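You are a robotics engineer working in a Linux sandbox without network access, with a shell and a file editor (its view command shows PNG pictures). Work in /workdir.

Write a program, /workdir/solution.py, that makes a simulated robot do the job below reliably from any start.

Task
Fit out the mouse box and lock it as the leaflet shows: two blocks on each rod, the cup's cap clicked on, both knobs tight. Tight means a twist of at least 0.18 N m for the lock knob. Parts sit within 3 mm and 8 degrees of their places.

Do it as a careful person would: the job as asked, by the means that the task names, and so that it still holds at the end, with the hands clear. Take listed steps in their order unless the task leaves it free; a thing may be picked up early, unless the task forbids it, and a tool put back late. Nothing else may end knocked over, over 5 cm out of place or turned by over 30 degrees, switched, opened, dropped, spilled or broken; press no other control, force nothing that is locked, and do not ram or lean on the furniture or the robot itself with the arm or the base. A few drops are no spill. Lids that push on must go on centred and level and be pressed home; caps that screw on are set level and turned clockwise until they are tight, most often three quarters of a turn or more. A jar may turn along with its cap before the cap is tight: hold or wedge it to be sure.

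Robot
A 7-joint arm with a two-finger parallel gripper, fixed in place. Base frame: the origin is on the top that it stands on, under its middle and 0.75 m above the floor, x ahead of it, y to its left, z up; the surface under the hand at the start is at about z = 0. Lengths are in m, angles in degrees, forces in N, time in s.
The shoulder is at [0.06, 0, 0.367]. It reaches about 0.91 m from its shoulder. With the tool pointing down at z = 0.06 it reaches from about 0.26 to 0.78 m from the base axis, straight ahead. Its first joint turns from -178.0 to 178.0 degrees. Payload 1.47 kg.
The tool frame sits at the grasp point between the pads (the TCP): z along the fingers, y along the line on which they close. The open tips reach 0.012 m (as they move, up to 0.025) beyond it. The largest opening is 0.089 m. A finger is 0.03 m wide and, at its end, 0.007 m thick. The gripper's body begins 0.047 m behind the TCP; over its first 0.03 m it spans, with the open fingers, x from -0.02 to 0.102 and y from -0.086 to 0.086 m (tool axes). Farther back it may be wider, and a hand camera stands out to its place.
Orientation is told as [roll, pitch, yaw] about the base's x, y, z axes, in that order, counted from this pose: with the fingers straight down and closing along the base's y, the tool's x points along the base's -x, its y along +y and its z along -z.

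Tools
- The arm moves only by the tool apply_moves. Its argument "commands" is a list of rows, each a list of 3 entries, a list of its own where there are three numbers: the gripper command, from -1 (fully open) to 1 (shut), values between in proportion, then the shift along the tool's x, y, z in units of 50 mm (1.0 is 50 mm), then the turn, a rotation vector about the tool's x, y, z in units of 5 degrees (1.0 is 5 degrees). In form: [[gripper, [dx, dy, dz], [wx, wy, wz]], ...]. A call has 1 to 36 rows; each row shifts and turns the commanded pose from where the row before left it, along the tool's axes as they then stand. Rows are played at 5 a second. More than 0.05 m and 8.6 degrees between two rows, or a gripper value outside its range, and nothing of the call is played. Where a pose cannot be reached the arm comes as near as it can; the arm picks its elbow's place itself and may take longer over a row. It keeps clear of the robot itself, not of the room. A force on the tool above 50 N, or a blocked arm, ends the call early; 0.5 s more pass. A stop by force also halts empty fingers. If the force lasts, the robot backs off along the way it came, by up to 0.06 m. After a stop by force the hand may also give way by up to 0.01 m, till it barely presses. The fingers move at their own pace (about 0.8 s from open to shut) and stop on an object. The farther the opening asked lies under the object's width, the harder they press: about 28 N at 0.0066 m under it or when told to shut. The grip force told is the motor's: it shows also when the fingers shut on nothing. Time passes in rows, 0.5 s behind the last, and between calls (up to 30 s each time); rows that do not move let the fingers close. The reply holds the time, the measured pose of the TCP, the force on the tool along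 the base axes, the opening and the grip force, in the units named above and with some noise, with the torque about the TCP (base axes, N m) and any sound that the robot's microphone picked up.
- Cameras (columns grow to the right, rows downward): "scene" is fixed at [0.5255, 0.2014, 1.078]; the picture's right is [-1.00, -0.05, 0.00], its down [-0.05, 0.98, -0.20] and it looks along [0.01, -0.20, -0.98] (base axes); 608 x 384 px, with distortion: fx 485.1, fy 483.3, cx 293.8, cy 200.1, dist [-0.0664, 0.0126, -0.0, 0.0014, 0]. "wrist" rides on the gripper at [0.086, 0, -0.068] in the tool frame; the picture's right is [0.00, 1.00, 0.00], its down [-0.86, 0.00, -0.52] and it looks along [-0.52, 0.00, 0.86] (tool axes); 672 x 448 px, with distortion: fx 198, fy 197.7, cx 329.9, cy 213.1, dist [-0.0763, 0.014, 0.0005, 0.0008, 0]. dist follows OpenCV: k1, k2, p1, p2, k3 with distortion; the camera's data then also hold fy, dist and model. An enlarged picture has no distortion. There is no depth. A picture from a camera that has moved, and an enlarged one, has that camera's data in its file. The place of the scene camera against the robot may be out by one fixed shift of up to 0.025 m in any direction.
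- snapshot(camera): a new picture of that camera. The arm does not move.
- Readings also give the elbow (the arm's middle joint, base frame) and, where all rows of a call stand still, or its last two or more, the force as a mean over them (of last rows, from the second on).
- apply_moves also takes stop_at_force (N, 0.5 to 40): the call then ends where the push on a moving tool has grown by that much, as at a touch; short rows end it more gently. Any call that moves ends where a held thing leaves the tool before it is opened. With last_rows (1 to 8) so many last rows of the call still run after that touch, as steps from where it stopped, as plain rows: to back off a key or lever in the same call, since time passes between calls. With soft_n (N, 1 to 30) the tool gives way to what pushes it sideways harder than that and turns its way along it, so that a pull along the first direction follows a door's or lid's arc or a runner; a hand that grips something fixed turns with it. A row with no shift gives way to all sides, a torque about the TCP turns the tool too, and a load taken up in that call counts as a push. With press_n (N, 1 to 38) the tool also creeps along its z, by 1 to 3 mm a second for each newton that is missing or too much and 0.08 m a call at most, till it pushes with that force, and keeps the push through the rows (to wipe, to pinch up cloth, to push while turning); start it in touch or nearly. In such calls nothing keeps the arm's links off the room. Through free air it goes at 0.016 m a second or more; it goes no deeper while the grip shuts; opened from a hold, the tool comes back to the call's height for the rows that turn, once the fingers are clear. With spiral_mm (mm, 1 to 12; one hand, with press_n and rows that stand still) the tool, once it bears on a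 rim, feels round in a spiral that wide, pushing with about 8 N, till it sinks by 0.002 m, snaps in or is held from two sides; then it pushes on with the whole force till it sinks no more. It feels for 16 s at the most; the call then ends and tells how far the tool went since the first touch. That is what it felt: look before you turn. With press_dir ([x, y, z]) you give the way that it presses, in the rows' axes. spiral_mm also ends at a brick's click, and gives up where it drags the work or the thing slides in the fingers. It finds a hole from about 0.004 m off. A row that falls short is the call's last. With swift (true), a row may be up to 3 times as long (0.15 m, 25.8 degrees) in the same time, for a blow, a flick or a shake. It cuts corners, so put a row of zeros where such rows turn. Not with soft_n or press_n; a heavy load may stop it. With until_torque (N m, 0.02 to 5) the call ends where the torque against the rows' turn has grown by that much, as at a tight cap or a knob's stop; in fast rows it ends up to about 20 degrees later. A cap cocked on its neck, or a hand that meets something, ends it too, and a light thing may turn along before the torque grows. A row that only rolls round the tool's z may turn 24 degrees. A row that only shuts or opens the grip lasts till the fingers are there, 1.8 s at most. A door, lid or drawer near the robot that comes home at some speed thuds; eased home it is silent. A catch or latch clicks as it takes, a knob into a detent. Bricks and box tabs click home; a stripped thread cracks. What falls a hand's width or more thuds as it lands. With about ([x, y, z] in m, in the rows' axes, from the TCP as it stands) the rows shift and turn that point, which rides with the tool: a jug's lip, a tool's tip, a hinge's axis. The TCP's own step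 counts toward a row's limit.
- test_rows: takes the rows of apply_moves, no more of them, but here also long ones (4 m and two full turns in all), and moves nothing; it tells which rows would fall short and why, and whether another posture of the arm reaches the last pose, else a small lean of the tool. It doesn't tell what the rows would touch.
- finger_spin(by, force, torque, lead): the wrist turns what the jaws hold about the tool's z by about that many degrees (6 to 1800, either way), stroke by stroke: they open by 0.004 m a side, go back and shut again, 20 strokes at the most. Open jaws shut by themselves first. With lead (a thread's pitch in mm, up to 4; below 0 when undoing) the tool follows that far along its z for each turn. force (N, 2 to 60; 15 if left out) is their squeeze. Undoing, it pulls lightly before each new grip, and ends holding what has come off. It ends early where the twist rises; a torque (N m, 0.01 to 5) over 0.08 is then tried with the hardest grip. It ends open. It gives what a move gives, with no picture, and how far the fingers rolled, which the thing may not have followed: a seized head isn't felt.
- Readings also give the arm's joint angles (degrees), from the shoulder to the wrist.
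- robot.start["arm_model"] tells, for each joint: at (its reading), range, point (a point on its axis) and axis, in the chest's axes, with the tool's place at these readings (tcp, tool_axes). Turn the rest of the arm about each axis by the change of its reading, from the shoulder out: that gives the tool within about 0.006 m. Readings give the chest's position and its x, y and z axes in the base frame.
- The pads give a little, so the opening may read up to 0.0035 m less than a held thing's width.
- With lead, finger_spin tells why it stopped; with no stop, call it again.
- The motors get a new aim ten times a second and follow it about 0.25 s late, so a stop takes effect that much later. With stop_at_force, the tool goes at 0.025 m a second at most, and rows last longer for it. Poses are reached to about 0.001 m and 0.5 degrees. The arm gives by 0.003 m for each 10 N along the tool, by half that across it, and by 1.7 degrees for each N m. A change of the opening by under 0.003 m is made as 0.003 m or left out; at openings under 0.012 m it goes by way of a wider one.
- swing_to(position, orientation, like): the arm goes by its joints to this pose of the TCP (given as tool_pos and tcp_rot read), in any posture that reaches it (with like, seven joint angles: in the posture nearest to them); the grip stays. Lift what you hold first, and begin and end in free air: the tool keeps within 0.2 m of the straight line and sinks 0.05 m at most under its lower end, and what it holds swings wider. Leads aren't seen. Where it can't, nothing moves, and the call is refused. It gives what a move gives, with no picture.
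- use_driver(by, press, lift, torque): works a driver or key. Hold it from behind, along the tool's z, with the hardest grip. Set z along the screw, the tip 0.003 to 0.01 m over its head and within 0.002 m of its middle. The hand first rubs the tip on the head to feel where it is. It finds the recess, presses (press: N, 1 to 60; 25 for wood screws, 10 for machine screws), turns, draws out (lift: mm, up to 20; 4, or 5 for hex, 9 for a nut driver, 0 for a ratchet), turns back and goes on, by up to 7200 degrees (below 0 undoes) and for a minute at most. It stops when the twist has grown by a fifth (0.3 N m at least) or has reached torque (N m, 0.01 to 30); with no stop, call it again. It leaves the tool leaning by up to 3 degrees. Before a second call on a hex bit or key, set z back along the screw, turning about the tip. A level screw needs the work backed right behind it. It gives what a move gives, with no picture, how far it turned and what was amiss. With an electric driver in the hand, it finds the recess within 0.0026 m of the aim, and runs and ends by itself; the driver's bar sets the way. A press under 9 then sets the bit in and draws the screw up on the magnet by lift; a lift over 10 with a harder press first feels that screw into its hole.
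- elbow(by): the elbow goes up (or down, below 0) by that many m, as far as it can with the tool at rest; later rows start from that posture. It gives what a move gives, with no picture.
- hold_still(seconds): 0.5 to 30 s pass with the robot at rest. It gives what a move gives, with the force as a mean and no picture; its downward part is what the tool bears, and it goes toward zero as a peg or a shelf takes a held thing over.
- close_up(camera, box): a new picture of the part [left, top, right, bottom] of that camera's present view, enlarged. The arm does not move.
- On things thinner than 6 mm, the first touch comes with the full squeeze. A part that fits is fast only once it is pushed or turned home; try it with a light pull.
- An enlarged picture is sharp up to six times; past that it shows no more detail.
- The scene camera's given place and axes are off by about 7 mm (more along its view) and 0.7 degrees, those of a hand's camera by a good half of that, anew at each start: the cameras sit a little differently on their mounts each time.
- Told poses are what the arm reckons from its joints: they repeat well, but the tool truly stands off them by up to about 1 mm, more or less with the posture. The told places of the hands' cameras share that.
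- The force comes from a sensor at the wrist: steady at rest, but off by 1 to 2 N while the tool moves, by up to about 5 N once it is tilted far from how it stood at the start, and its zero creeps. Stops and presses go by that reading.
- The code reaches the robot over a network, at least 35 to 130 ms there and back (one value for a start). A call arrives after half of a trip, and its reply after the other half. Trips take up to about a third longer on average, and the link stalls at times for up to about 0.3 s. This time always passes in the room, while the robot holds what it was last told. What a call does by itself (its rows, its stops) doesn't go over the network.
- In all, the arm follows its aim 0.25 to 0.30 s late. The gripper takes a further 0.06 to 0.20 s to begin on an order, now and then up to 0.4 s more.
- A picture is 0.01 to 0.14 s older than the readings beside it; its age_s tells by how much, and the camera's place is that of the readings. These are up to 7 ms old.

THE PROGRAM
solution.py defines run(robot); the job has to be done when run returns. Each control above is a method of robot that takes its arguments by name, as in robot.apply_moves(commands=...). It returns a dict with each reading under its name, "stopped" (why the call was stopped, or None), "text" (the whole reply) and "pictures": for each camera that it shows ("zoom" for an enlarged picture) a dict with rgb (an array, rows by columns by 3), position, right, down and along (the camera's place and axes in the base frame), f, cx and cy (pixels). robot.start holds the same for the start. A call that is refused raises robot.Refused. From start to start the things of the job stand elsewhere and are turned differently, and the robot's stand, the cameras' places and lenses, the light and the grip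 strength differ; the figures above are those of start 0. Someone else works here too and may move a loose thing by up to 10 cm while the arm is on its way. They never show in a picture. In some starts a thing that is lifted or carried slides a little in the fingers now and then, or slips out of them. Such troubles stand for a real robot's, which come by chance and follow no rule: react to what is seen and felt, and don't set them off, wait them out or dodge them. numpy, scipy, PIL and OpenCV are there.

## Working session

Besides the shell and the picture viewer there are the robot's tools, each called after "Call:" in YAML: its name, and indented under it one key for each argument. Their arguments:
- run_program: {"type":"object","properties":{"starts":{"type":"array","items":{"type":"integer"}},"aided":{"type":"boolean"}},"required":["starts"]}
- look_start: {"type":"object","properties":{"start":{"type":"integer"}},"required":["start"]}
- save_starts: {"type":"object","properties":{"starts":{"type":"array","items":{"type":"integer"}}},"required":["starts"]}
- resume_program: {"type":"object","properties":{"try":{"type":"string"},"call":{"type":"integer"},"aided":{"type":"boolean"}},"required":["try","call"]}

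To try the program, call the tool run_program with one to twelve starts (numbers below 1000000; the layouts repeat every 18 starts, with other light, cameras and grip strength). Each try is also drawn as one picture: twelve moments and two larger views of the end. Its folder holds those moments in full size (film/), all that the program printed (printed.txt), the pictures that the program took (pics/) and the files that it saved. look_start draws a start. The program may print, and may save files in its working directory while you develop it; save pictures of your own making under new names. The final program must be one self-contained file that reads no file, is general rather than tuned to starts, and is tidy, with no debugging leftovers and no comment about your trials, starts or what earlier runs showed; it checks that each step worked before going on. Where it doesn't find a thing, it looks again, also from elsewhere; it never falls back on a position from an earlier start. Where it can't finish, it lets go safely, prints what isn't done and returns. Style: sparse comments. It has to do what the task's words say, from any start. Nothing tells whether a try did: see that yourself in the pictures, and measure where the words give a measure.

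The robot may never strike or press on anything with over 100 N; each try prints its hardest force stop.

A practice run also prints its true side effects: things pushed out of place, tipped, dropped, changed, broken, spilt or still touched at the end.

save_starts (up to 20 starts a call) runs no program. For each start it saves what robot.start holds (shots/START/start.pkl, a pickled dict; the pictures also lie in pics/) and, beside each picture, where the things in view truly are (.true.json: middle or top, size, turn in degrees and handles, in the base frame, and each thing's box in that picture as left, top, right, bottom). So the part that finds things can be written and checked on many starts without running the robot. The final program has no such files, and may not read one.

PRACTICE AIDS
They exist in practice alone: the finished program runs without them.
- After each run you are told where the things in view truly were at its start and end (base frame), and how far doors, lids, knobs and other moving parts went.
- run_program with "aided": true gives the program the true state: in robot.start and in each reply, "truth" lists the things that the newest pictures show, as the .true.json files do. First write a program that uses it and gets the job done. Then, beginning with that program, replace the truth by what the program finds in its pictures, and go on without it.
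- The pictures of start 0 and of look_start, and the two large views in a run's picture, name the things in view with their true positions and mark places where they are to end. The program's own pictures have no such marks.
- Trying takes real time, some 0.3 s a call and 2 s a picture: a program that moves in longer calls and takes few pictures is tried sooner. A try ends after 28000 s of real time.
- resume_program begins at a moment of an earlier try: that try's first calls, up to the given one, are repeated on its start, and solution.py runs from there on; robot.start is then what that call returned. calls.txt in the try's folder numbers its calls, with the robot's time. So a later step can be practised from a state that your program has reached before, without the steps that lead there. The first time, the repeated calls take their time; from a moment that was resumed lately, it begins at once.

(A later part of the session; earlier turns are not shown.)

```bash
cd /workdir && awk '/INJECT rod 0.07/{f=1} f' runs/044_start109/log.txt | grep -v -E "\. apply|look ->|best ->" | cut -c1-200 | head -60; grep -n "def plan_drags" -A 48 dev/src/50_plan.py; grep -n "^def sample" -A 14 dev/src/30_vision.py
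```

```text
161   27   INJECT rod 0.07
162   27  PRINT the rod slipped out
162   27  hunt ('rod', array([-183.3,  -70.1,   90.2]))
165   29   inspect ('rod', array([-184.9,  -73.2,   29.9]), 0.045)
174   31   inspect -> 0.72 rod [-206.6  -70.     8. ] tilt 90.0 err [-0.   0.   0.6] tilt 90
174   31   note -> rod [-206.6  -70.     8. ] tilt 90.0 err [-0.   0.   0.6] tilt 90
174   31  hunt -> rod [-206.6  -70.     8. ] tilt 90.0 err [-0.   0.   0.6] tilt 90
174   34  fetch rod [-206.6  -70.     8. ] tilt 90.0 err [-0.   0.   0.6] tilt 90
174   37   drag rod [-206.6  -70.     8. ] tilt 90.0 err [-0.   0.   0.6] tilt 90
183   43   drag -> [-210.8  -46.4    8. ]
183   43  PRINT the rod could not be gripped where it lay
183   43  hunt ('rod', array([-210.8,  -46.4,    8. ]))
186   44   inspect ('rod', array([-209.6,  -66. ,   15. ]), 0.045)
195   47   inspect -> 0.70 rod [-209.8  -66.     8. ] tilt 90.0 err [-0.4 -0.1  0.6] tilt 90
195   47   note -> rod [-209.8  -66.     8. ] tilt 90.0 err [-0.4 -0.1  0.6] tilt 90
195   47  hunt -> rod [-209.8  -66.     8. ] tilt 90.0 err [-0.4 -0.1  0.6] tilt 90
195   50  fetch rod [-209.8  -66.     8. ] tilt 90.0 err [-0.4 -0.1  0.6] tilt 90
195   53   drag rod [-209.8  -66.     8. ] tilt 90.0 err [-0.4 -0.1  0.6] tilt 90
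203   57   drag -> [-205.7  -42.3    8. ]
203   57  PRINT the rod could not be gripped where it lay
203   57  hunt ('rod', array([-205.7,  -42.3,    8. ]))
206   59   inspect ('rod', array([-210.3,  -66.5,   15. ]), 0.045)
215   62   inspect -> 0.69 rod [-209.9  -65.9    8. ] tilt 90.0 err [-0.5 -0.1  0.6] tilt 90
215   62   inspect ('rod', array([-189.3,  -69.1,   29.9]), 0.045)
224   65   inspect -> 0.69 rod [-210.1  -66.     8.1] tilt 90.0 err [-0.7 -0.2  0.6] tilt 90
224   65   inspect ('rod', array([-205.7,  -42.3,   15. ]), 0.06)
233   69   inspect -> 0.69 rod [-210.1  -66.1    7.9] tilt 90.0 err [-0.7 -0.3  0.5] tilt 90
242   72   inspect ('rod', array([-147.6,   12.6,   15. ]), 0.045)
251   76   inspect -> 0.15 rod [-168.4  -25.7   29. ] tilt 0.0 err [41.  40.1 21.6] tilt 90
251   76   inspect ('rod', array([-64.1, -31.9,  66. ]), 0.045)
260   80   inspect -> 0.23 rod [ -3.3 -53.2  37.2] tilt 52.3 err [-69.  -23.3 -17.2] tilt 0
260   80   inspect ('rod', array([-54.9,  -0.5,  41. ]), 0.085)
269   83   inspect -> 0.27 rod [-132.4   10.9   46.9] tilt 5.1 err [77.  76.8 39.5] tilt 90
272   84   . elbow 0 {'by': 0.03198658221539097} [-307.1  203.1  218.7] F [-0.2, -0.2, -0.1] gap 88.8 J [70, -34, 15, 166, -8, 54, 117] el 0.64 
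276   86   inspect ('rod', array([ 20.9, 204.8,  15. ]), 0.045)
285   89   inspect -> 0.28 rod [  8.8 204.6   7.9] tilt 90.0 err [-56.9 234.5 -46.5] tilt 0
288   90   inspect ('rod', array([  1. , -40.4,  41. ]), 0.045)
297   94   inspect -> 0.02 rod [ 30.9 -76.5  30.2] tilt 64.3 err [-34.8 -46.6 -24.2] tilt 0
297   94   inspect ('rod', array([55.1, -0.2, 41. ]), 0.085)
306   98   inspect -> 0.02 rod [102.   18.6  55. ] tilt 0.0 err [36.3 48.5  0.6] tilt 0
309  100   inspect ('rod', array([201.7,  24.7,  19. ]), 0.045)
318  103   inspect -> 0.40 rod [229.8  -3.1  12. ] tilt 90.0 err [164.2  26.8 -42.4] tilt 0
318  103   inspect ('rod', array([229.8,  -3.1,  12. ]), 0.025)
327  107   inspect -> 0.34 rod [229.9  -6.5  12. ] tilt 90.0 err [164.2  23.4 -42.4] tilt 0
327  107   inspect ('rod', array([213.9, -15.2,  19. ]), 0.045)
336  111   inspect -> 0.32 rod [187.5 -15.4  12.1] tilt 90.0 err [121.9  14.5 -42.3] tilt 0
339  112   inspect ('rod', array([201.3,  68. ,  19. ]), 0.045)
348  116   inspect -> 0.23 rod [186.9  83.5  12. ] tilt 90.0 err [121.2 113.4 -42.4] tilt 0
351  117   inspect ('rod', array([187.5, -19.4,  19. ]), 0.045)
360  121   inspect -> 0.28 rod [187.3 -17.8  12. ] tilt 90.0 err [121.6  12.1 -42.4] tilt 0
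363  122   inspect ('rod', array([188.1,  87.5,  19. ]), 0.045)
372  125   inspect -> 0.31 rod [188.   87.1  12. ] tilt 90.0 err [122.4 117.  -42.4] tilt 0
372  125   note -> rod [-209.9  -65.9    8. ] tilt 90.0 err [-0.5 -0.1  0.6] tilt 90
372  125  hunt -> rod [-209.9  -65.9    8. ] tilt 90.0 err [-0.5 -0.1  0.6] tilt 90
372  128  fetch rod [-209.9  -65.9    8. ] tilt 90.0 err [-0.5 -0.1  0.6] tilt 90
372  131   drag rod [-209.9  -65.9    8. ] tilt 90.0 err [-0.5 -0.1  0.6] tilt 90
381  136   drag -> [-214.   -42.3    8. ]
381  136  PRINT the rod could not be gripped where it lay
381  136  hunt ('rod', array([-214. ,  -42.3,    8. ]))
384  137   inspect ('rod', array([-209.9,  -65.5,   15. ]), 0.045)
155:def plan_drags(arm, part, relief):
156-    """Ways to slide a part to where it can be gripped, the best first: the tool's pose on it, and the change."""
157-    kind, (grips, ways), (tools, costs) = part.kind, grips_of(part.kind), fingertip_poses(arm, part, relief)
158-    unhindered = Approach(arm, kind, part.pose, Relief.level(part.hull[:, 2].min()), ways)
159-    grips = [best_grip([grip for grip in grips if grip.width == width], unhindered, unhindered, 20)[1]
160-             for width in {pinch.width for pinch in kind.pinches}]
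161-    grips, cloud, drags = [grip for grip in grips if grip], part.cloud[::len(part.cloud) // 600], []
162-
163-    def jammed(points):
164-        return (relief.under(points) > points[:, 2] + 0.002).mean()
165-
166-    spins = (0, 1.5, -1.5, 5, -5, 12, -12) if kind in (ROD, BAFFLE) else (0,)
167-    for heading, spin in itertools.product(range(0, 360, 20), spins) if len(tools) else ():
168-        total = costs
169-        for count in range(16):
170-            change = moved(part.pose, count * 0.004 * turn(heading * UP) @ EX, turn(count * spin * UP)) @ inverse(part.pose)
171-            points, left = apply(change, cloud), np.isfinite(total)
172-            total = total.copy()
173-            total[left] = np.maximum(total[left], costs[left] + crowding(change @ tools[left], hand_points(0)[::3], relief))
174-            if jammed(points) > jammed(cloud) + 0.005 or np.isinf(total).all() or abs(count * spin) > 75:
175-                break
176-            if count % 3 == 0 < count:
177-                there = Approach(arm, kind, change @ part.pose, relief, ways)
178-                clutter = sum(relief.under(points, margin).mean() for margin in (6, 15, 28))
179-                cost = best_grip(grips, there, there, 16)[0] + 150 * clutter + 0.5 * total.min() + 0.1 * count * (1 + abs(spin))
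180-                drags.append((cost, tools[total.argmin()], change))
181-    return [drag[1:] for drag in sorted(drags, key=lambda drag: drag[0])]
125:def sample(image, pixels):
126-    flat = np.asarray(pixels, np.float32).reshape(-1, 2)
127-    padded = np.vstack([flat, np.zeros((-len(flat) % 512, 2), np.float32)]).reshape(-1, 512, 2)
128-    values = cv2.remap(image, padded, None, cv2.INTER_LINEAR, borderMode=cv2.BORDER_REPLICATE)
129-    return values.reshape(-1, *image.shape[2:])[:len(flat)].reshape(*np.shape(pixels)[:-1], *image.shape[2:])
130-
131-
132-def agreement(grain, along):
133-    """From 1 where the grain runs along a direction in the picture to -1 where it runs across."""
134-    x, y = along[..., 0], along[..., 1]
135-    return (grain[..., 0] * (y * y - x * x) - grain[..., 1] * 2 * x * y) / (x * x + y * y + 1e-4)
136-
137-
138-def borders(body, view):
139-    """The corners of the silhouette of each of a body's pieces, clockwise in the picture."""
```

```bash
cd /workdir && awk '/drag rod/{f=1} f{print} /drag ->/{f=0}' runs/044_start109/log.txt | cut -c1-250 | head -44; echo; awk '/drag rod/{f=1} f{print} /drag ->/{f=0}' runs/044_start114/log.txt | cut -c1-250 | head -50; sed -n 1,154p dev/src/50_plan.py
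```

```text
174   37   drag rod [-206.6  -70.     8. ] tilt 90.0 err [-0.   0.   0.6] tilt 90
176   43    . apply 7  [-212.3  -69.4   95.8] F [0.4, -0.1, 0.0] gap 0.0 J [4, 10, 12, 154, -7, 17, -98] el 0.65 
177   43    . apply 3  [-213.2  -70.9   47.1] F [0.2, 0.1, 0.0] gap 0.0 J [8, 21, 6, 152, -15, 8, -92] el 0.62 
178   43    . apply 1  [-213.8  -68.9   46.8] F [0.2, 0.0, -0.2] gap 0.0 J [9, 20, 5, 152, -15, 7, -92] el 0.62 
179   43    . apply 1  [-212.2  -70.5   47.4] F [-0.1, -0.1, -0.6] gap 0.0 J [8, 20, 6, 152, -15, 8, -92] el 0.62 
180   43    . apply 12 {'stop_at_force': 3} [-212.   -71.2   34.4] F [-0.1, 0.0, 0.6] gap 0.0 J [10, 24, 4, 151, -16, 6, -91] el 0.62 ["stopped in row 9: the force on the tool changed by as much as was asked; the commanded pose now lies on the row's 
181   43    . apply 3 {'press_n': 3.5} [-211.7  -71.2   34.3] F [0.3, -0.3, 4.9] gap 0.0 J [10, 24, 4, 151, -16, 6, -90] el 0.61 ['mean force: [0.24, -0.12, 3.71]']
182   43    . apply 9 {'press_n': 3.5, 'stop_at_force': 12} [-216.3  -46.9   33. ] F [0.4, 0.0, -0.2] gap 0.0 J [14, 23, 3, 153, -16, 4, -87] el 0.62 
183   43    . apply 4  [-216.9  -46.4  102.8] F [0.2, 0.1, -0.4] gap 0.0 J [4, 6, 15, 156, -5, 18, -96] el 0.65 
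183   43   drag -> [-210.8  -46.4    8. ]
195   53   drag rod [-209.8  -66.     8. ] tilt 90.0 err [-0.4 -0.1  0.6] tilt 90
197   57    . apply 7  [-209.9  -65.    94.8] F [0.1, -0.1, -0.1] gap 0.0 J [-16, 11, 30, 153, -18, 18, -89] el 0.64 
198   57    . apply 3  [-210.2  -66.5   47.9] F [0.2, -0.1, -0.4] gap 0.0 J [-5, 22, 16, 150, -34, 10, -76] el 0.62 
199   57    . apply 1  [-209.8  -65.8   46.9] F [0.0, -0.2, -0.3] gap 0.0 J [-4, 22, 16, 150, -35, 10, -76] el 0.62 
200   57    . apply 12 {'stop_at_force': 3} [-209.4  -65.5   34.4] F [0.1, 0.0, 0.1] gap 0.0 J [-1, 25, 12, 149, -37, 8, -74] el 0.61 ["stopped in row 8: the force on the tool changed by as much as was asked; the commanded pose now lies on the row's 
201   57    . apply 3 {'press_n': 3.5} [-209.1  -66.    34.4] F [-0.7, -0.7, 5.9] gap 0.0 J [-1, 25, 12, 149, -37, 8, -74] el 0.61 ['mean force: [-0.76, -0.55, 4.63]']
202   57    . apply 8 {'press_n': 3.5, 'stop_at_force': 12} [-209.1  -62.9   34.5] F [0.0, 0.0, -0.2] gap 0.0 J [0, 24, 11, 149, -37, 8, -72] el 0.61 ["stopped in row 3: the force on the tool changed by as much as was asked; the commanded pose now li
203   57    . apply 4  [-209.1  -63.6  104.8] F [0.1, -0.1, -0.2] gap 0.0 J [-17, 9, 33, 154, -15, 19, -89] el 0.65 
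203   57   drag -> [-205.7  -42.3    8. ]
372  131   drag rod [-209.9  -65.9    8. ] tilt 90.0 err [-0.5 -0.1  0.6] tilt 90
374  136    . apply 16  [-210.2  -67.7   95.1] F [-0.2, -0.3, 0.0] gap 0.0 J [5, 10, 12, 154, -7, 16, -97] el 0.65 
375  136    . apply 3  [-209.1  -66.5   47. ] F [-0.1, -0.3, 0.0] gap 0.0 J [9, 21, 6, 151, -14, 9, -91] el 0.62 
376  136    . apply 1  [-210.3  -65.8   47.3] F [-0.1, -0.5, -0.3] gap 0.0 J [9, 21, 6, 152, -14, 8, -91] el 0.62 
377  136    . apply 1  [-209.8  -65.    47.1] F [-0.1, -0.4, -0.2] gap 0.0 J [8, 21, 7, 152, -14, 8, -92] el 0.62 
378  136    . apply 12 {'stop_at_force': 3} [-209.7  -65.4   34.7] F [-0.2, -0.3, 0.2] gap 0.0 J [10, 24, 4, 151, -15, 5, -91] el 0.61 ["stopped in row 8: the force on the tool changed by as much as was asked; the commanded pose now lies on the row's
379  136    . apply 3 {'press_n': 3.5} [-209.6  -65.7   34.7] F [-0.4, 0.0, 2.7] gap 0.0 J [10, 24, 4, 151, -15, 5, -91] el 0.62 ['mean force: [-0.57, -0.65, 3.35]']
380  136    . apply 9 {'press_n': 3.5, 'stop_at_force': 12} [-214.   -41.7   31.4] F [0.1, 0.0, -0.3] gap 0.0 J [9, 24, 6, 152, -29, 4, -108] el 0.62 
381  136    . apply 4  [-214.7  -41.1  101.6] F [-0.1, -0.3, -0.3] gap 0.0 J [-8, 7, 27, 157, -10, 17, -122] el 0.65 
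381  136   drag -> [-214.   -42.3    8. ]
603  228   drag rod [-209.8  -65.9    8. ] tilt 90.0 err [-0.4 -0.1  0.6] tilt 90
605  233    . apply 17  [-208.8  -58.1   95.4] F [-0.1, -0.2, -0.3] gap 0.0 J [9, 9, 9, 154, -4, 17, -82] el 0.65 
606  233    . apply 3  [-210.2  -60.    46.9] F [0.1, -0.2, -0.2] gap 0.0 J [12, 20, 4, 152, -10, 8, -78] el 0.62 
607  233    . apply 1  [-210.2  -60.    46.9] F [0.3, -0.1, -0.2] gap 0.0 J [12, 20, 4, 152, -10, 8, -78] el 0.62 
608  233    . apply 1  [-210.   -59.5   46.9] F [-0.1, -0.2, -0.3] gap 0.0 J [13, 20, 4, 153, -11, 7, -78] el 0.62 
609  233    . apply 12 {'stop_at_force': 3} [-209.1  -59.3   34.5] F [-0.1, -0.4, 0.3] gap 0.0 J [15, 23, 2, 152, -12, 5, -77] el 0.62 ["stopped in row 8: the force on the tool changed by as much as was asked; the commanded pose now lies on the row's
610  233    . apply 3 {'press_n': 3.5} [-209.3  -59.3   34.4] F [-0.9, -0.9, 5.2] gap 0.0 J [15, 23, 2, 152, -12, 5, -77] el 0.62 ['mean force: [-0.64, -0.73, 3.99]']
611  233    . apply 16 {'press_n': 3.5, 'stop_at_force': 12} [-174.6  -29.2   28.7] F [-0.5, -3.2, 4.5] gap 0.0 J [22, 26, 2, 147, -11, 6, -71] el 0.61 
612  233    . apply 4  [-174.5  -28.5   97.6] F [-0.1, -0.1, -0.4] gap 0.0 J [16, 11, 8, 150, -6, 18, -75] el 0.64 
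612  233   drag -> [-173.   -35.1    8. ]
624  244   drag rod [-204.9  -73.8    8. ] tilt 90.0 err [-0.4 -0.2  0.6] tilt 90
626  249    . apply 7  [-211.9  -67.    95.3] F [-0.1, -0.1, -0.2] gap 0.0 J [-6, 10, 22, 154, -13, 17, -93] el 0.65 
627  249    . apply 3  [-210.8  -67.4   47.3] F [0.0, 0.0, -0.2] gap 0.0 J [2, 21, 11, 151, -26, 9, -83] el 0.62 
628  249    . apply 1  [-211.5  -67.4   47.1] F [-0.1, -0.1, -0.4] gap 0.0 J [2, 21, 11, 151, -26, 9, -83] el 0.62 
629  249    . apply 1  [-211.5  -67.5   47.2] F [-0.1, -0.1, -0.4] gap 0.0 J [2, 21, 11, 151, -26, 9, -83] el 0.62 

164   48   drag rod [-102.5 -110.8    8. ] tilt 90.0 err [ 0.3 -0.8  0.6] tilt 90
166   54    . apply 4  [-101.9 -111.1   95.1] F [-0.1, -0.5, -0.2] gap 0.0 J [-56, 27, 23, 127, -22, 30, -61] el 0.61 
167   54    . apply 3  [-103.2 -110.9   46.9] F [-0.3, 0.0, 0.2] gap 0.0 J [-52, 35, 18, 125, -26, 24, -58] el 0.58 
168   54    . apply 1  [-102.6 -110.7   48.2] F [0.0, -0.2, -0.1] gap 0.0 J [-52, 34, 18, 126, -27, 23, -58] el 0.58 
169   54    . apply 1  [-102.5 -110.7   46.9] F [-0.3, 0.1, 0.0] gap 0.0 J [-52, 34, 18, 126, -27, 23, -57] el 0.58 
170   54    . apply 12 {'stop_at_force': 3} [-102.7 -110.9   34.6] F [-0.1, -0.2, 0.3] gap 0.0 J [-51, 36, 17, 125, -28, 22, -57] el 0.57 ["stopped in row 8: the force on the tool changed by as much as was asked; the commanded pose now lies on the ro
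171   54    . apply 3 {'press_n': 3.5} [-102.2 -110.5   34.6] F [-1.4, 0.8, 4.8] gap 0.0 J [-51, 36, 17, 125, -28, 22, -57] el 0.57 ['mean force: [-1.2, 0.8, 3.99]']
172   54    . apply 16 {'press_n': 3.5, 'stop_at_force': 12} [ -63.2 -112.5   29.1] F [0.1, 0.0, 0.1] gap 0.0 J [-57, 44, 26, 115, -38, 30, -99] el 0.54 ["stopped in row 16: the force on the tool changed by as much as was asked; the commanded pose no
173   54    . apply 4  [ -64.2 -111.1   98.3] F [-0.2, 0.2, 0.0] gap 0.0 J [-62, 34, 33, 118, -32, 36, -103] el 0.58 
173   54   drag -> [ -54.5 -110.8    8. ]
194   68   drag rod [ -99.8 -109.6    8. ] tilt 90.0 err [-0.  -1.7  0.6] tilt 90
196   74    . apply 4  [-100.1 -108.6   94.6] F [-0.2, 0.1, 0.1] gap 0.0 J [-62, 29, 29, 126, -27, 31, -57] el 0.60 
197   74    . apply 3  [ -99.8 -109.7   47. ] F [-0.2, 0.3, 0.2] gap 0.0 J [-57, 36, 23, 124, -33, 26, -53] el 0.58 
198   74    . apply 12 {'stop_at_force': 3} [ -99.8 -109.3   34.8] F [-0.6, 0.2, 0.8] gap 0.0 J [-56, 38, 22, 124, -34, 24, -52] el 0.57 ["stopped in row 8: the force on the tool changed by as much as was asked; the commanded pose now lies on the row
199   74    . apply 3 {'press_n': 3.5} [ -99.1 -109.7   34.7] F [-1.5, 0.8, 4.5] gap 0.0 J [-56, 38, 22, 124, -34, 24, -52] el 0.57 ['mean force: [-1.3, 0.76, 3.72]']
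200   74    . apply 10 {'press_n': 3.5, 'stop_at_force': 12} [-110.4 -106.6   34.9] F [1.3, -2.0, 4.2] gap 0.0 J [-63, 38, 27, 126, -43, 24, -82] el 0.57 
201   74    . apply 4  [-111.  -105.6  102.5] F [-0.2, 0.0, -0.2] gap 0.0 J [-70, 28, 37, 129, -33, 32, -89] el 0.60 
201   74   drag -> [-111.1 -105.5    8. ]
432  170   drag rod [-101.6 -110.9    8. ] tilt 90.0 err [ 0.2 -1.9  0.6] tilt 90
434  176    . apply 12  [ -95.2 -110.2   94.3] F [-0.2, 0.0, 0.4] gap 0.0 J [-40, 26, 9, 126, -8, 28, -116] el 0.61 
435  176    . apply 3  [ -95.6 -111.4   47.1] F [0.1, -0.1, 0.1] gap 0.0 J [-39, 33, 7, 125, -10, 22, -114] el 0.58 
436  176    . apply 1  [ -95.9 -111.    47.2] F [-0.2, 0.1, 0.1] gap 0.0 J [-39, 33, 7, 125, -10, 22, -114] el 0.58 
437  176    . apply 1  [ -94.9 -110.6   47.1] F [-0.2, 0.0, 0.2] gap 0.0 J [-39, 33, 7, 125, -10, 22, -114] el 0.58 
438  176    . apply 12 {'stop_at_force': 3} [ -94.8 -110.2   34.6] F [-0.5, 0.2, 0.8] gap 0.0 J [-38, 35, 6, 124, -11, 21, -113] el 0.58 ["stopped in row 8: the force on the tool changed by as much as was asked; the commanded pose now lies on the row
439  176    . apply 3 {'press_n': 3.5} [ -94.5 -110.    34.6] F [-1.6, 1.6, 5.1] gap 0.0 J [-38, 35, 6, 124, -11, 21, -113] el 0.58 ['mean force: [-1.37, 1.16, 4.18]']
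440  176    . apply 8 {'press_n': 3.5, 'stop_at_force': 12} [ -71.1 -114.2   32.9] F [-0.1, 0.2, 0.9] gap 0.0 J [-31, 38, 1, 119, -2, 23, -89] el 0.57 
441  176    . apply 4  [ -72.9 -113.4  102.6] F [-0.5, 0.1, -0.2] gap 0.0 J [-32, 27, 2, 122, -2, 31, -89] el 0.60 
441  176   drag -> [ -77.6 -110.9    8. ]

# ---------------------------------------------------------------- choosing a grip

@dataclass(eq=False)
class Grip:
    """hand is the tool's pose in the part's frame; way numbers its orientation."""
    hand: np.ndarray
    width: float
    cost: float
    way: int


@dataclass
class Stand:
    """The hand at a part: what it costs, the tool's pose and the fingers' opening."""
    cost: float
    tool: np.ndarray = None
    opening: float = None


def pad_inset(x, back):
    """How far inside a pad's edge a point lies, by its distance from the middle and behind the tip."""
    side, tip = 0.015 - abs(x), np.minimum(back, 0.036 - back)
    corner = 0.004 - np.hypot((0.004 - side).clip(0), (0.004 - back).clip(0))
    return np.where((side < 0.004) & (back < 0.004), corner, np.minimum(side, tip))


@functools.cache
def grips_of(kind):
    """All fair grips on a kind of part, and their orientations."""
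    grips, ways = [], []
    for pinch in kind.pinches:
        half, low, high = pinch.patch
        large = min(2 * half, high - low) > 0.015
        patch = grid(span(-half, half, (3 if half > 0.01 else 1) * MM), [0], span(low, high, (3 if large else 1) * MM))
        tip = tip_reach(pinch.width)
        for pitch in pinch.pitches:
            R = turn(pitch * EY) @ TOOL_DOWN
            x, _, z = (patch @ R).T
            first, step = np.ceil((x.max() + 0.012) / 0.002), 4 if half > 0.02 else 1
            offsets = grid(0.002 * step * np.arange(-(first // step), first // step + 1) + round(x.mean(), 3),
                           z.min() + np.arange(2, min(np.ptp(z) / MM + 12, 36), 2 if large else 1) * MM)
            sideways, back = x - offsets[:, :1], offsets[:, 1:] - z
            inset = pad_inset(sideways, back)
            on = inset > 0.3 * MM
            length = np.hypot(*(np.where(on, v, -1).max(1) - np.where(on, v, 1).min(1) for v in (sideways, back)))
            middle = (sideways * on).sum(1) / np.maximum(on.sum(1), 1)
            costs = (0.4 * abs(back.max(1) - pinch.bite) / pinch.bite + 3 * (1 - length / 0.007).clip(0)
                     + 3 * (1 - inset.max(1) / 0.005).clip(0) + 30 * abs(middle) + 30 * abs(offsets[:, 0]))
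            places = np.c_[offsets[:, 0], np.zeros(len(offsets)), offsets[:, 1] - tip] @ R.T
            lowest = places[:, 2] + tip * R[2, 2] - 0.015 * abs(R[2, 0])
            fair = (on.sum(1) > 2) & (inset.max(1) > 1.2 * MM) & (lowest > pinch.lowest)
            grips += [Grip(rigid(pinch.frame) @ rigid(R, at), pinch.width, cost, len(ways))
                      for at, cost in zip(places[fair], costs[fair])]
            ways.append(pinch.frame @ R)
    return grips, np.array(ways)


@functools.cache
def swept_points(width, opening):
    """The open hand with the closed fingertips: a few points at the tips, and all."""
    closed = hand_points(width)
    tips = closed[closed[:, 2] > tip_reach(width) - 0.005]
    return tips[::3], np.vstack([tips, hand_points(opening)])


def way_out(tool):
    """The steepest direction in which a part passes between the open fingers."""
    return unit(across(UP, tool[..., :3, 1]))


def crowding(tools, points, relief):
    """How tight it is for the hand at each pose; infinite where it does not fit."""
    swept = carried(points, tools)
    if abs(tools[:, 2, 1]).max() > 0.1:
        swept = np.hstack([swept, swept[:, ::3] + 0.02 * way_out(tools)[:, None]])
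    room = -relief.shortfall(swept, 1)
    cost = np.where(room > 0.3 * MM, 0.6 * (1 - room / (2.5 * MM)).clip(0), np.inf)
    fits = np.isfinite(cost)
    for margin, penalty in ((2, 1.0), (4, 0.6), (7, 0.2)):
        cost[fits] += penalty * (relief.shortfall(swept[fits], margin) > -0.3 * MM)
    return cost


class Approach:
    """The hand's ways of standing at one pose of a part."""

    def __init__(self, arm, kind, pose, relief, ways, headings=(0,)):
        turns = (turn(np.outer(headings, UP))[:, None] @ pose[:3, :3] @ kind.symmetries).reshape(-1, 3, 3)
        self.poses, self.relief = np.array([rigid(R, pose[:3, 3]) for R in turns]), relief
        R = turns @ ways[:, None]
        lean, skew = angle(R[..., 2], -UP), abs(90 - angle(R[..., 1], UP))
        costs = (lean / 32) ** 2 + (skew / 15) ** 2 + arm.strain(pose[:3, 3] - 0.025 * R[..., 2], R)
        self.costs = np.where((lean < 68) & (skew < 50), costs, np.inf)
        self.least = self.costs.min(1)
        self.eye, self.known = arm.camera[:, 3], {}

    def stand(self, grip):
        if grip not in self.known:
            self.known[grip] = self.find_stand(grip)
        return self.known[grip]

    def find_stand(self, grip):
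        costs, best = self.costs[grip.way], Stand(np.inf)
        order = np.argsort(costs)[:min(48, np.isfinite(costs).sum())]
        tools, costs = self.poses[order] @ grip.hand, costs[order]
        for slack, penalty in ((0.012, 0), (0.0055, 1)):
            opening = float(np.clip(grip.width + slack, 0.0125, FULL_GAP))
            tips, points = swept_points(grip.width, opening)
            left = np.flatnonzero(costs + penalty < best.cost)
            for some in (tips, points[::9]):
                left = left[np.isfinite(crowding(tools[left], some, self.relief))] if len(left) else left
            for group in np.array_split(left, len(left) // 6 + 1):
                if len(group) and costs[group[0]] + penalty < best.cost:
                    total = costs[group] + penalty + crowding(tools[group], points, self.relief)
                    total += 0.5 * self.relief.hides(self.poses[order[group], :3, 3], tools[group, :3] @ self.eye)
                    if total.min() < best.cost:
                        best = Stand(total.min(), tools[group[total.argmin()]], opening)
        return best

    def rule_out(self, tool, ways):
        """Drops the orientations near one that the arm cannot take."""
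        R = self.poses[:, :3, :3] @ ways[:, None]
        self.costs[(R * tool[:3, :3]).sum((-1, -2)) > 1 + 2 * np.cos(np.radians(16))] = np.inf
        self.least, self.known = self.costs.min(1), {}


def best_grip(grips, start, goal, limit):
    """The cheapest grip under a limit that suits both ends of a carry: its cost, and the grip or None."""
    bounds = np.array([grip.cost + start.least[grip.way] + goal.least[grip.way] for grip in grips])
    best = None
    for i in np.argsort(bounds):
        if bounds[i] > limit - 0.05:
            break
        cost = grips[i].cost + start.stand(grips[i]).cost
        if cost + goal.least[grips[i].way] < limit and cost + goal.stand(grips[i]).cost < limit:
            limit, best = cost + goal.stand(grips[i]).cost, grips[i]
    return limit, best


def fingertip_poses(arm, part, relief):
    """The best poses of the closed hand on top of a part, and their costs."""
    hand = hand_points(0)
    turns = Rotation.from_euler('yxz', grid([-20, 0, 20], [-20, 0, 20], range(0, 360, 15)), degrees=True).as_matrix() @ TOOL_DOWN
    offsets = disc(0, 0, 0, 0.0188, 0.0063)
    tools = np.array([rigid(R, part.at + offset - tip_reach(0) * R[:, 2]) for R in turns for offset in offsets])
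    alone = Relief.level(-1).plus([part.cloud])
    tools[:, 2, 3] += alone.shortfall(carried(hand[:150], tools))
    costs = np.tile(apart(offsets, 0), len(turns)) / 0.008 + angle(tools[:, :3, 2], -UP) / 15
    costs += arm.strain(tools[:, :3, 3], tools[:, :3, :3]) + crowding(tools, hand[::9], relief)
    order = np.argsort(costs)[:min(100, np.isfinite(costs).sum())]
    return tools[order], costs[order]
```

```bash
cd /workdir && cat dev/rv.py; ls runs/044_start109/pics | grep png | sed -n 40,70p | tr '\n' ' '; grep -n "def bear_down" -A 16 dev/src/40_arm.py; grep -n "def on_board" -A 6 dev/src/*.py
```

```text
import sys; sys.path.insert(0,'/workdir/dev')
from lib import *; import pic,pickle,glob,time
np.set_printoptions(precision=2,suppress=True,linewidth=170)
KINDS={k.name:k for k in (BAFFLE,ROD,BLOCK,CUP,CAP,KNOB,LID,STUD,ROD_HOLDER,BAFFLE_HOLDER)}
NAMES={'baffle':BAFFLE,'bait rod':ROD,'bait block':BLOCK,'lure cup':CUP,'vented cap':CAP,'lock knob':KNOB,'box lid':LID}
class Run:
    def __init__(s,d):
        s.d=d if d.startswith('/') else '/workdir/runs/'+d; s.V={v['n']:v for v in pickle.load(open(s.d+'/views.pkl','rb'))}
        fs=[f for f in sorted(glob.glob(s.d+'/pics/*_zoom.png'),key=lambda f:int(f.split('/')[-1].split('_')[0]))]; fs=fs[1:1+len(s.V)]
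        for v,f in zip(s.V.values(),fs): v['file']=f
        s._bare=None
    def view(s,n):
        m=s.V[n]; v=View(pic.load(m['file']),m['base'],m['mount'],m['tool'],m['gap']); return v
    def bodies(s,n): return [Body(KINDS[k],p.copy()) for k,p,h in s.V[n]['parts'] if not h]
    def held(s,n):
        m=s.V[n]; return next((Body(KINDS[k],m['tool']@m['in_hand']) for k,p,h in m['parts'] if h),None)
    def bare(s,n):
        if s._bare is None: s._bare=Relief.bare(list(s.V.values())[-1]['base'])
        return s._bare
    def relief(s,n,bodies=None): return s.bare(n).plus([Body(BOX,s.V[n]['box']).cloud]+[b.cloud for b in (s.bodies(n) if bodies is None else bodies)])
    def truth(s,n,kind=None):
        m=s.V[n]; return [(NAMES[t['name']],apply(m['base'],t['centre'])-(.01*UP if t['name']=='box lid' else 0),t) for t in m['truth'] or [] if t['name'] in NAMES and kind in (None,NAMES[t['name']])]
    def by(s,name): return [n for n,v in s.V.items() if name in v['caller'][-2:]]
def draw(v,bodies=(),relief=None,gam=.7,sc=1):
    im=cv2.resize((255*(v.rgb[:,:,::-1]/255.)**gam).astype(np.uint8),None,fx=sc,fy=sc,interpolation=cv2.INTER_CUBIC)
    for b in bodies:
        if b.kind.marks is None: continue
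        P,_,rim=contours(b,v,relief or Relief(np.zeros(Relief.SHAPE,np.float32)-1))
        for u,r in zip(v.project(P),rim): cv2.circle(im,tuple(np.round((u+.5)*sc-.5).astype(int).tolist()),1,(255,0,255) if r else (0,255,255),-1)
    return im
def hits(v,b,rel,sc=2,w=300,h=900,gam=.7):
    im=draw(v,sc=sc,gam=gam); P,_,rim=contours(b,v,rel); Q,N,c=trace(b,v,rel,MM); ok=abs((N*(Q-v.eye)).sum(1))<max(.4*MM,1/v.scale(b.at))
    for pts,col in ((P,(0,0,255)),(Q[ok],(0,255,0))):
        for u in v.project(pts): cv2.circle(im,tuple(np.round((u+.5)*sc-.5).astype(int).tolist()),2,col,-1)
    u=(v.project(b.hull).max(0)+v.project(b.hull).min(0))/2*sc; im=np.pad(im,((900,900),(900,900),(0,0)))
    return im[int(u[1])+900-h//2:int(u[1])+900+h//2,int(u[0])+900-w//2:int(u[0])+900+w//2]
def sheet(ims,cols=3,w=560,out='/workdir/dev/out/a.png',labels=None):
    h=int(w*ims[0].shape[0]/ims[0].shape[1]); ims=[cv2.resize(i,(w,h),interpolation=cv2.INTER_AREA) for i in ims]
    for i,l in zip(ims,labels or []): cv2.putText(i,str(l),(5,20),0,.6,(0,255,0),2)
    ims+=[ims[0]*0]*(-len(ims)%cols); cv2.imwrite(out,np.vstack([np.hstack(ims[i:i+cols]) for i in range(0,len(ims),cols)]))
if __name__=='__main__':
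    r=Run(sys.argv[1]); ns=[int(a) for a in sys.argv[2:] if a.isdigit()]
    sheet([draw(r.view(n),(r.bodies(n)+[b for b in [r.held(n)] if b])*('plain' not in sys.argv)) for n in ns],min(3,len(ns)),labels=ns)
1036_zoom.png 1039_zoom.png 1042_zoom.png 1046_zoom.png 1049_zoom.png 1052_zoom.png 1055_zoom.png 1058_zoom.png 1061_zoom.png 1064_zoom.png 1067_zoom.png 1070_zoom.png 1073_zoom.png 1076_zoom.png 1079_zoom.png 1082_zoom.png 1085_zoom.png 1088_zoom.png 1091_zoom.png 1094_zoom.png 1097_zoom.png 109_zoom.png 1101_zoom.png 1104_zoom.png 1107_zoom.png 1110_zoom.png 1113_zoom.png 1116_zoom.png 1119_zoom.png 1122_zoom.png 1125_zoom.png 135:    def bear_down(self, poses, force, **options):
136-        """Plays the poses while pushing straight down."""
137-        return self.follow(poses, press_n=force, press_dir=(-self.tool[2, :3]).tolist(), **options)
138-
139-    def grip(self, opening):
140-        self.opening = opening
141-        self.follow([self.tool])
142-
143-    def raise_elbow(self):
144-        tool = self.tool
145-        sag = self.posture(tool[:3, 3], tool[:3, 2])[-1][2] - apply(self.base, self.reading['elbow'])[2]
146-        if sag > 0.03:
147-            self.reading = self.robot.elbow(by=float(sag))
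148-
149-    def unwind(self):
150-        """Lifts the hand and brings the arm into a plain posture, with the fingers down."""
151-        self.shift(max(0.0, 0.25 - self.tool[2, 3]) * UP, 0.03)
dev/src/20_models.py:213:def on_board(points, margin=0.0):
dev/src/20_models.py-214-    return (abs(points[..., 0]) < BOARD[1] + margin) & (points[..., 1] > BOARD[2] - margin) & (points[..., 1] < BOARD[3] + margin)
dev/src/20_models.py-215-
dev/src/20_models.py-216-
dev/src/20_models.py-217-class Relief:
dev/src/20_models.py-218-    """A height map of the bench and what stands on it."""
dev/src/20_models.py-219-    LOW, SHAPE = np.array([-0.7, -0.45]), (1250, 900)
```

```bash
cd /workdir && sed -n 1,112p dev/src/20_models.py; ls dev/*.py | tr '\n' ' '
```

```text
# ---------------------------------------------------------------- the kit

BOARD, BOARD_TOP = (-0.35, 0.35, -0.125, 0.215), 0.005
FLOOR, RIM = 0.031, 0.081
SLOT_X, SLOT_Y = 0.0648, 0.012
SOCKET_X, SOCKET_Y, SOCKET_TOP = 0.065, -0.030, 0.043
RING_Y, RING_TOP = -0.035, 0.039
STUD_X, STUD_TOP = 0.120, 0.097
LABEL = (-0.075, 0.075, 0.021, 0.0635)
HANDLE = (-0.035, -0.0065, 0.002), (0.035, 0.0065, 0.022)


@dataclass
class Pinch:
    """Two opposite faces to grip. In its frame the fingers close along y, on a patch of x and z."""
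    frame: np.ndarray
    width: float
    patch: tuple
    bite: float
    pitches: range
    lowest: float = -1.0


@dataclass(eq=False)
class Kind:
    """A model: convex pieces for the silhouette, marks for other edges, and a sketch and coloured core for searching."""
    name: str
    size: np.ndarray
    cloud: np.ndarray
    pieces: tuple = ()
    marks: np.ndarray = None
    sketch: np.ndarray = None
    core: np.ndarray = None
    colour: str = None
    pinches: tuple = ()
    round: bool = False
    either_way_up: bool = False
    sure: float = 0.5  # the share of its edges that must match
    rests: tuple = (0, 90)  # the tilts at which it rests on level ground

    def hull(self):
        return np.vstack(self.pieces)

    def symmetries(self):
        spins = range(0, 360, 10 if self.round else 180 if self.either_way_up else 360)
        flips = (0, 180) if self.either_way_up else (0,)
        return np.array([turn(spin * UP) @ turn(flip * EY) for flip in flips for spin in spins])


@dataclass(eq=False)
class Body:
    kind: Kind
    pose: np.ndarray

    @property
    def at(self):
        return self.pose[:3, 3]

    @property
    def axis(self):
        flipped = self.kind.either_way_up and self.pose[2, 2] < 0
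        return self.pose[:3, 2] * (-1 if flipped else 1)

    @property
    def top(self):
        return self.at + self.axis * self.kind.size[2] / 2

    @property
    def tilt(self):
        return angle(self.axis, UP)

    @property
    def cloud(self):
        return apply(self.pose, self.kind.cloud)

    @property
    def hull(self):
        return apply(self.pose, self.kind.hull)


def alike(a, b, distance, degrees):
    """Whether two bodies of one kind lie the same way."""
    turns = a.pose[:3, :3].T @ b.pose[:3, :3] @ a.kind.symmetries
    misses = angle(turns[..., 2], UP) if a.kind.round else np.linalg.norm(turn_vector(turns), axis=1)
    return np.linalg.norm(a.at - b.at) < distance and misses.min() < degrees


def round_kind(name, profiles, rings, bite=0, either_way_up=False, **more):
    """profiles: radius and height (mm) of the corners of each convex piece; rings: those of the circles on its faces."""
    profiles, rings = [np.array(profile) * MM for profile in profiles], np.array(rings) * MM
    if either_way_up:
        profiles, rings = [np.vstack([profile, profile * [1, -1]]) for profile in profiles], np.vstack([rings, rings * [1, -1]])
    (r, h), cloud = abs(np.vstack(profiles)).max(0), []
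    for radius, heights in ((profile[:, 0].max(), profile[:, 1]) for profile in profiles):
        cloud += [circle(0, 0, z, radius, int(radius * 9000))[:, :3] for z in span(heights.min(), heights.max(), 0.7 * MM)]
        cloud += [disc(0, 0, z, radius) for z in (heights.min(), heights.max())]
    pieces = tuple(np.vstack([circle(0, 0, z, radius)[:, :3] for radius, z in profile]) for profile in profiles)
    marks = np.vstack([circle(0, 0, z, radius, max(28, 12 + int(2 * radius / MM))) for radius, z in rings])
    wall = profiles[0][profiles[0][:, 0] == r, 1]
    step = (3 * np.pi * r + 2 * np.ptp(wall)) / 36
    near, far = (circle(0, 0, z, r, int(2 * np.pi * r / step))[:, :6] for z in (wall.max(), wall.min()))
    sides = grid([-r, r], [0], span(wall.min(), wall.max(), step), [0], [0], [1])
    sketch = np.pad(np.vstack([near, far[far[:, 1] > 0], sides]), ((0, 0), (0, 1)), constant_values=1)
    core = np.vstack([np.eye(3), -np.eye(3)]) * [r, r, h] * 0.7
    if h > 3 * r:  # a slender thing's sides must not run on past its ends
        beyond = h + np.array([4, 8, 12]) * MM
        sketch = np.vstack([sketch, grid([-r, r], [0], np.r_[beyond, -beyond], [0], [0], [1], [-1.5])])
        core = np.outer(np.linspace(-0.85, 0.85, 7), h * UP)
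    face = 0.7 * profiles[-1][:, 0].max()
dev/ba0.py dev/base.py dev/chk.py dev/crops.py dev/drop.py dev/drop2.py dev/drop3.py dev/drop4.py dev/drops.py dev/ds.py dev/e1.py dev/ed.py dev/fit0.py dev/fit1.py dev/hand_tab.py dev/handgeo.py dev/inside.py dev/jb.py dev/lay2.py dev/lib.py dev/lib_old.py dev/mont.py dev/off.py dev/pic.py dev/pp.py dev/proto.py dev/proto2.py dev/proto3.py dev/rect.py dev/res.py dev/rv.py dev/sheet.py dev/t_bend.py dev/t_box0.py dev/t_box1.py dev/t_box2.py dev/t_box3.py dev/t_cal.py dev/t_cal2.py dev/t_cal3.py dev/t_dims.py dev/t_drag.py dev/t_guide.py dev/t_hand.py dev/t_hand2.py dev/t_head.py dev/t_hold.py dev/t_hunt.py dev/t_inhand.py dev/t_k.py dev/t_leads.py dev/t_map.py dev/t_meas.py dev/t_one.py dev/t_part.py dev/t_plan.py dev/t_q.py dev/t_q2.py dev/t_ref.py dev/t_rodconf.py dev/t_rodreg.py dev/t_shape.py dev/t_shape2.py dev/t_shape3.py dev/t_shape4.py dev/t_slide.py dev/t_slides.py dev/t_survey.py dev/t_vent.py dev/t_why.py dev/trace.py dev/x1.py 
```

```bash
cd /workdir && sed -n 112,122p dev/src/20_models.py; cat dev/t_drag.py; cat dev/jb.py; cat dev/t_plan.py | head -40
```

```text
    face = 0.7 * profiles[-1][:, 0].max()
    pitches = range(-90, 91, 10) if either_way_up else range(-180, 180, 10)
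    pinches = (Pinch(np.eye(3), 2 * r, (0, wall.min(), wall.max()), bite * MM, pitches),
               *(Pinch(turn(s * EX), 2 * h, (face, -face, face), r, range(1)) for s in (90, -90)))
    return Kind(name, 2 * np.array([r, r, h]), np.vstack(cloud), pieces, marks, sketch, core, pinches=pinches,
                round=True, either_way_up=either_way_up, **more)


def baffle_kind():
    half = np.array([42, 2, 24.5]) * MM
    x, y, z = half
import sys; sys.path.insert(0,'/workdir/dev')
from t_plan import *
from multiprocessing import Pool
def one(a):
    name,i=a; rng=np.random.default_rng(i); s=(0,1,2)[i%3]; arm,parts=world(s); kind=[k for k in K.values() if k.name==name][0]
    r=R(); r.start=arm.robot.start; job=Job(r); job.arm=arm; job.bare=Relief.bare(arm.base); job.parts=parts
    job.fixtures=[resting_in(p,HOLDERS[p.kind]) for p in parts if p.kind in HOLDERS]
    seats=leaflet(); idx=rng.choice([j for j,x in enumerate(seats) if x.kind is kind]); todo=list(parts)
    for seat in seats[:idx+1]:
        b=[p for p in todo if p.kind is seat.kind]
        if not b: b=[Body(seat.kind,np.eye(4))]; parts.append(b[0]); todo.append(b[0])
        b=b[0]; todo.remove(b); b.pose=seat.pose
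    rel=job.relief(b)
    for _ in range(20000):
        tilt=rng.choice({ROD:[90],BAFFLE:[90],CAP:[0,180],BLOCK:[0,0,90]}.get(kind,[0,90,180]))
        Rm=turn((rng.uniform(0,360) if kind is not BAFFLE else rng.normal(0,3))*UP)@turn(tilt*EX); b.pose=rigid(Rm,[rng.uniform(-.107,.107),rng.uniform(-.067,.067),FLOOR-(kind.hull@Rm[2]).min()])
        if kind is BAFFLE: b.pose=rigid(turn(90*EX),[b.at[0],.0425,FLOOR+.002])
        if kind is ROD and b.at[1]>.01 and i%3: continue
        if kind is BAFFLE and abs(b.at[0])<.064 or rel.shortfall(b.cloud)<.3*MM and job.on_box(b): break
    else: return name+' nopose'
    t=time.time(); p=job.plan(b,seat); out='%s L%d %s t%d yaw%3.0f cost %.1f %.0fs'%(name,s,(b.at*1e3).round()[:2],tilt,turn_vector(Rm@turn(-tilt*EX))[2]%180,p.cost,time.time()-t)
    for k in range(2):
        if p.grip: break
        t=time.time(); d=plan_drags(arm,b,rel)
        if not d: out+=' NODRAG'; break
        tool,ch=d[0]; shift=apply(ch,b.at)-b.at; b.pose=ch@b.pose; out+=' | spin %.0f'%turn_vector(ch[:3,:3])[2]; p=job.plan(b,seat); out+=' | drag %s lean %.0f cost %.1f %.0fs'%((shift*1e3).round()[:2],angle(tool[:3,2],-UP),p.cost,time.time()-t)
    return ('ok ' if p.grip else 'XX ')+out
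if __name__=='__main__':
    cv2.setNumThreads(1); n=int(sys.argv[1])
    with Pool(2) as P:
        for name in sys.argv[2:]:
            res=P.map(one,[(name,i) for i in range(n)],1); print(name,'direct',sum(x.startswith('ok') and '|' not in x for x in res),'dragged',sum(x.startswith('ok') and '|' in x for x in res),'failed',sum(x.startswith('XX') for x in res))
            print('\n'.join(x for x in res if '|' in x or x.startswith('XX')))
import sys; sys.path.insert(0,'/workdir/dev')
from rv import *
class R: pass
def job_at(run,n):
    r=Run(run); s=int(run.split('start')[1])%18; rb=R(); rb.start=pickle.load(open('/workdir/shots/%d/start.pkl'%s,'rb')); j=Job(rb)
    n=max(k for k in r.V if k<=n); m=r.V[n]; j.arm.base=m['base']; j.box.pose=m['box']; j.bare=Relief.bare(m['base'])
    b=r.bodies(n); j.parts=[x for x in b if x.kind not in (STUD,ROD_HOLDER,BAFFLE_HOLDER)]; j.fixtures=[x for x in b if x not in j.parts]
    return r,j
from lay2 import *
import time
np.set_printoptions(precision=2,suppress=True,linewidth=170)
K={'baffle':BAFFLE,'bait rod':ROD,'bait block':BLOCK,'lure cup':CUP,'vented cap':CAP,'lock knob':KNOB,'box lid':LID}
class R: pass
def world(s):
    r=R(); r.start=pickle.load(open('shots/%d/start.pkl'%s,'rb')); arm=Arm(r); arm.base=inverse(truebox(s)); parts=[]
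    for t in truth(s):
        if t['name'] in K:
            k=K[t['name']]; c=np.array(t['centre']); c[2]=.005+k.size[2]/2
            parts.append(Body(k,arm.base@rigid(turn((t['yaw']+180)*UP),c)))
    return arm,parts
def desc(arm,st,b):
    T=st.tool; y=np.degrees(np.arctan2(-T[0,1],T[1,1]))%360; ro=arm.roll(T[:3,3],T[:3,:3]); re=arm.posture(T[:3,3],T[:3,2])[1]
    return 'c%.1f yaw%3.0f lean%2.0f J7 %4.0f reach %.2f op %2.0f'%(st.cost,y,angle(T[:3,2],-UP),ro,re,st.opening*1e3)
if __name__=='__main__':
  for k in K.values(): t=time.time(); g,w=grips_of(k); print(k.name,len(g),len(w),round(time.time()-t,1))
  print(len(hand_points(.03)))
  for s in range(18):
    arm,parts=world(s); T=arm.tool; print(s); ('J7',arm.roll(T[:3,3],T[:3,:3]),arm.reading['joint angles'][6],apply(inverse(arm.base),arm.posture(T[:3,3],T[:3,2])[3]),arm.reading['elbow'])
    bare=Relief.bare(arm.base).plus([BOX.cloud]); todo=list(parts)
    for seat in leaflet():
        b=[p for p in todo if p.kind is seat.kind]
        if not b: continue
        b=b[0]; todo.remove(b); t=time.time(); rel=bare.plus([p.cloud for p in parts if p is not b]); g,w=grips_of(b.kind)
        A,B=Approach(arm,b.kind,b.pose,rel,w),Approach(arm,b.kind,seat.pose,rel,w); c,gr=best_grip(g,A,B,14)
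        if gr and c<.5: pass
        elif gr: print('%-6s %.1f'%(b.kind.name,c),'w%2.0f'%(gr.width*1e3),(inverse(gr.hand)[:3,3]*1e3).round(),'|',desc(arm,A.stand(gr),b),'|',desc(arm,B.stand(gr),b),'%.1fs'%(time.time()-t))
        else: print(b.kind.name,'none',time.time()-t)
        b.pose=seat.pose
```

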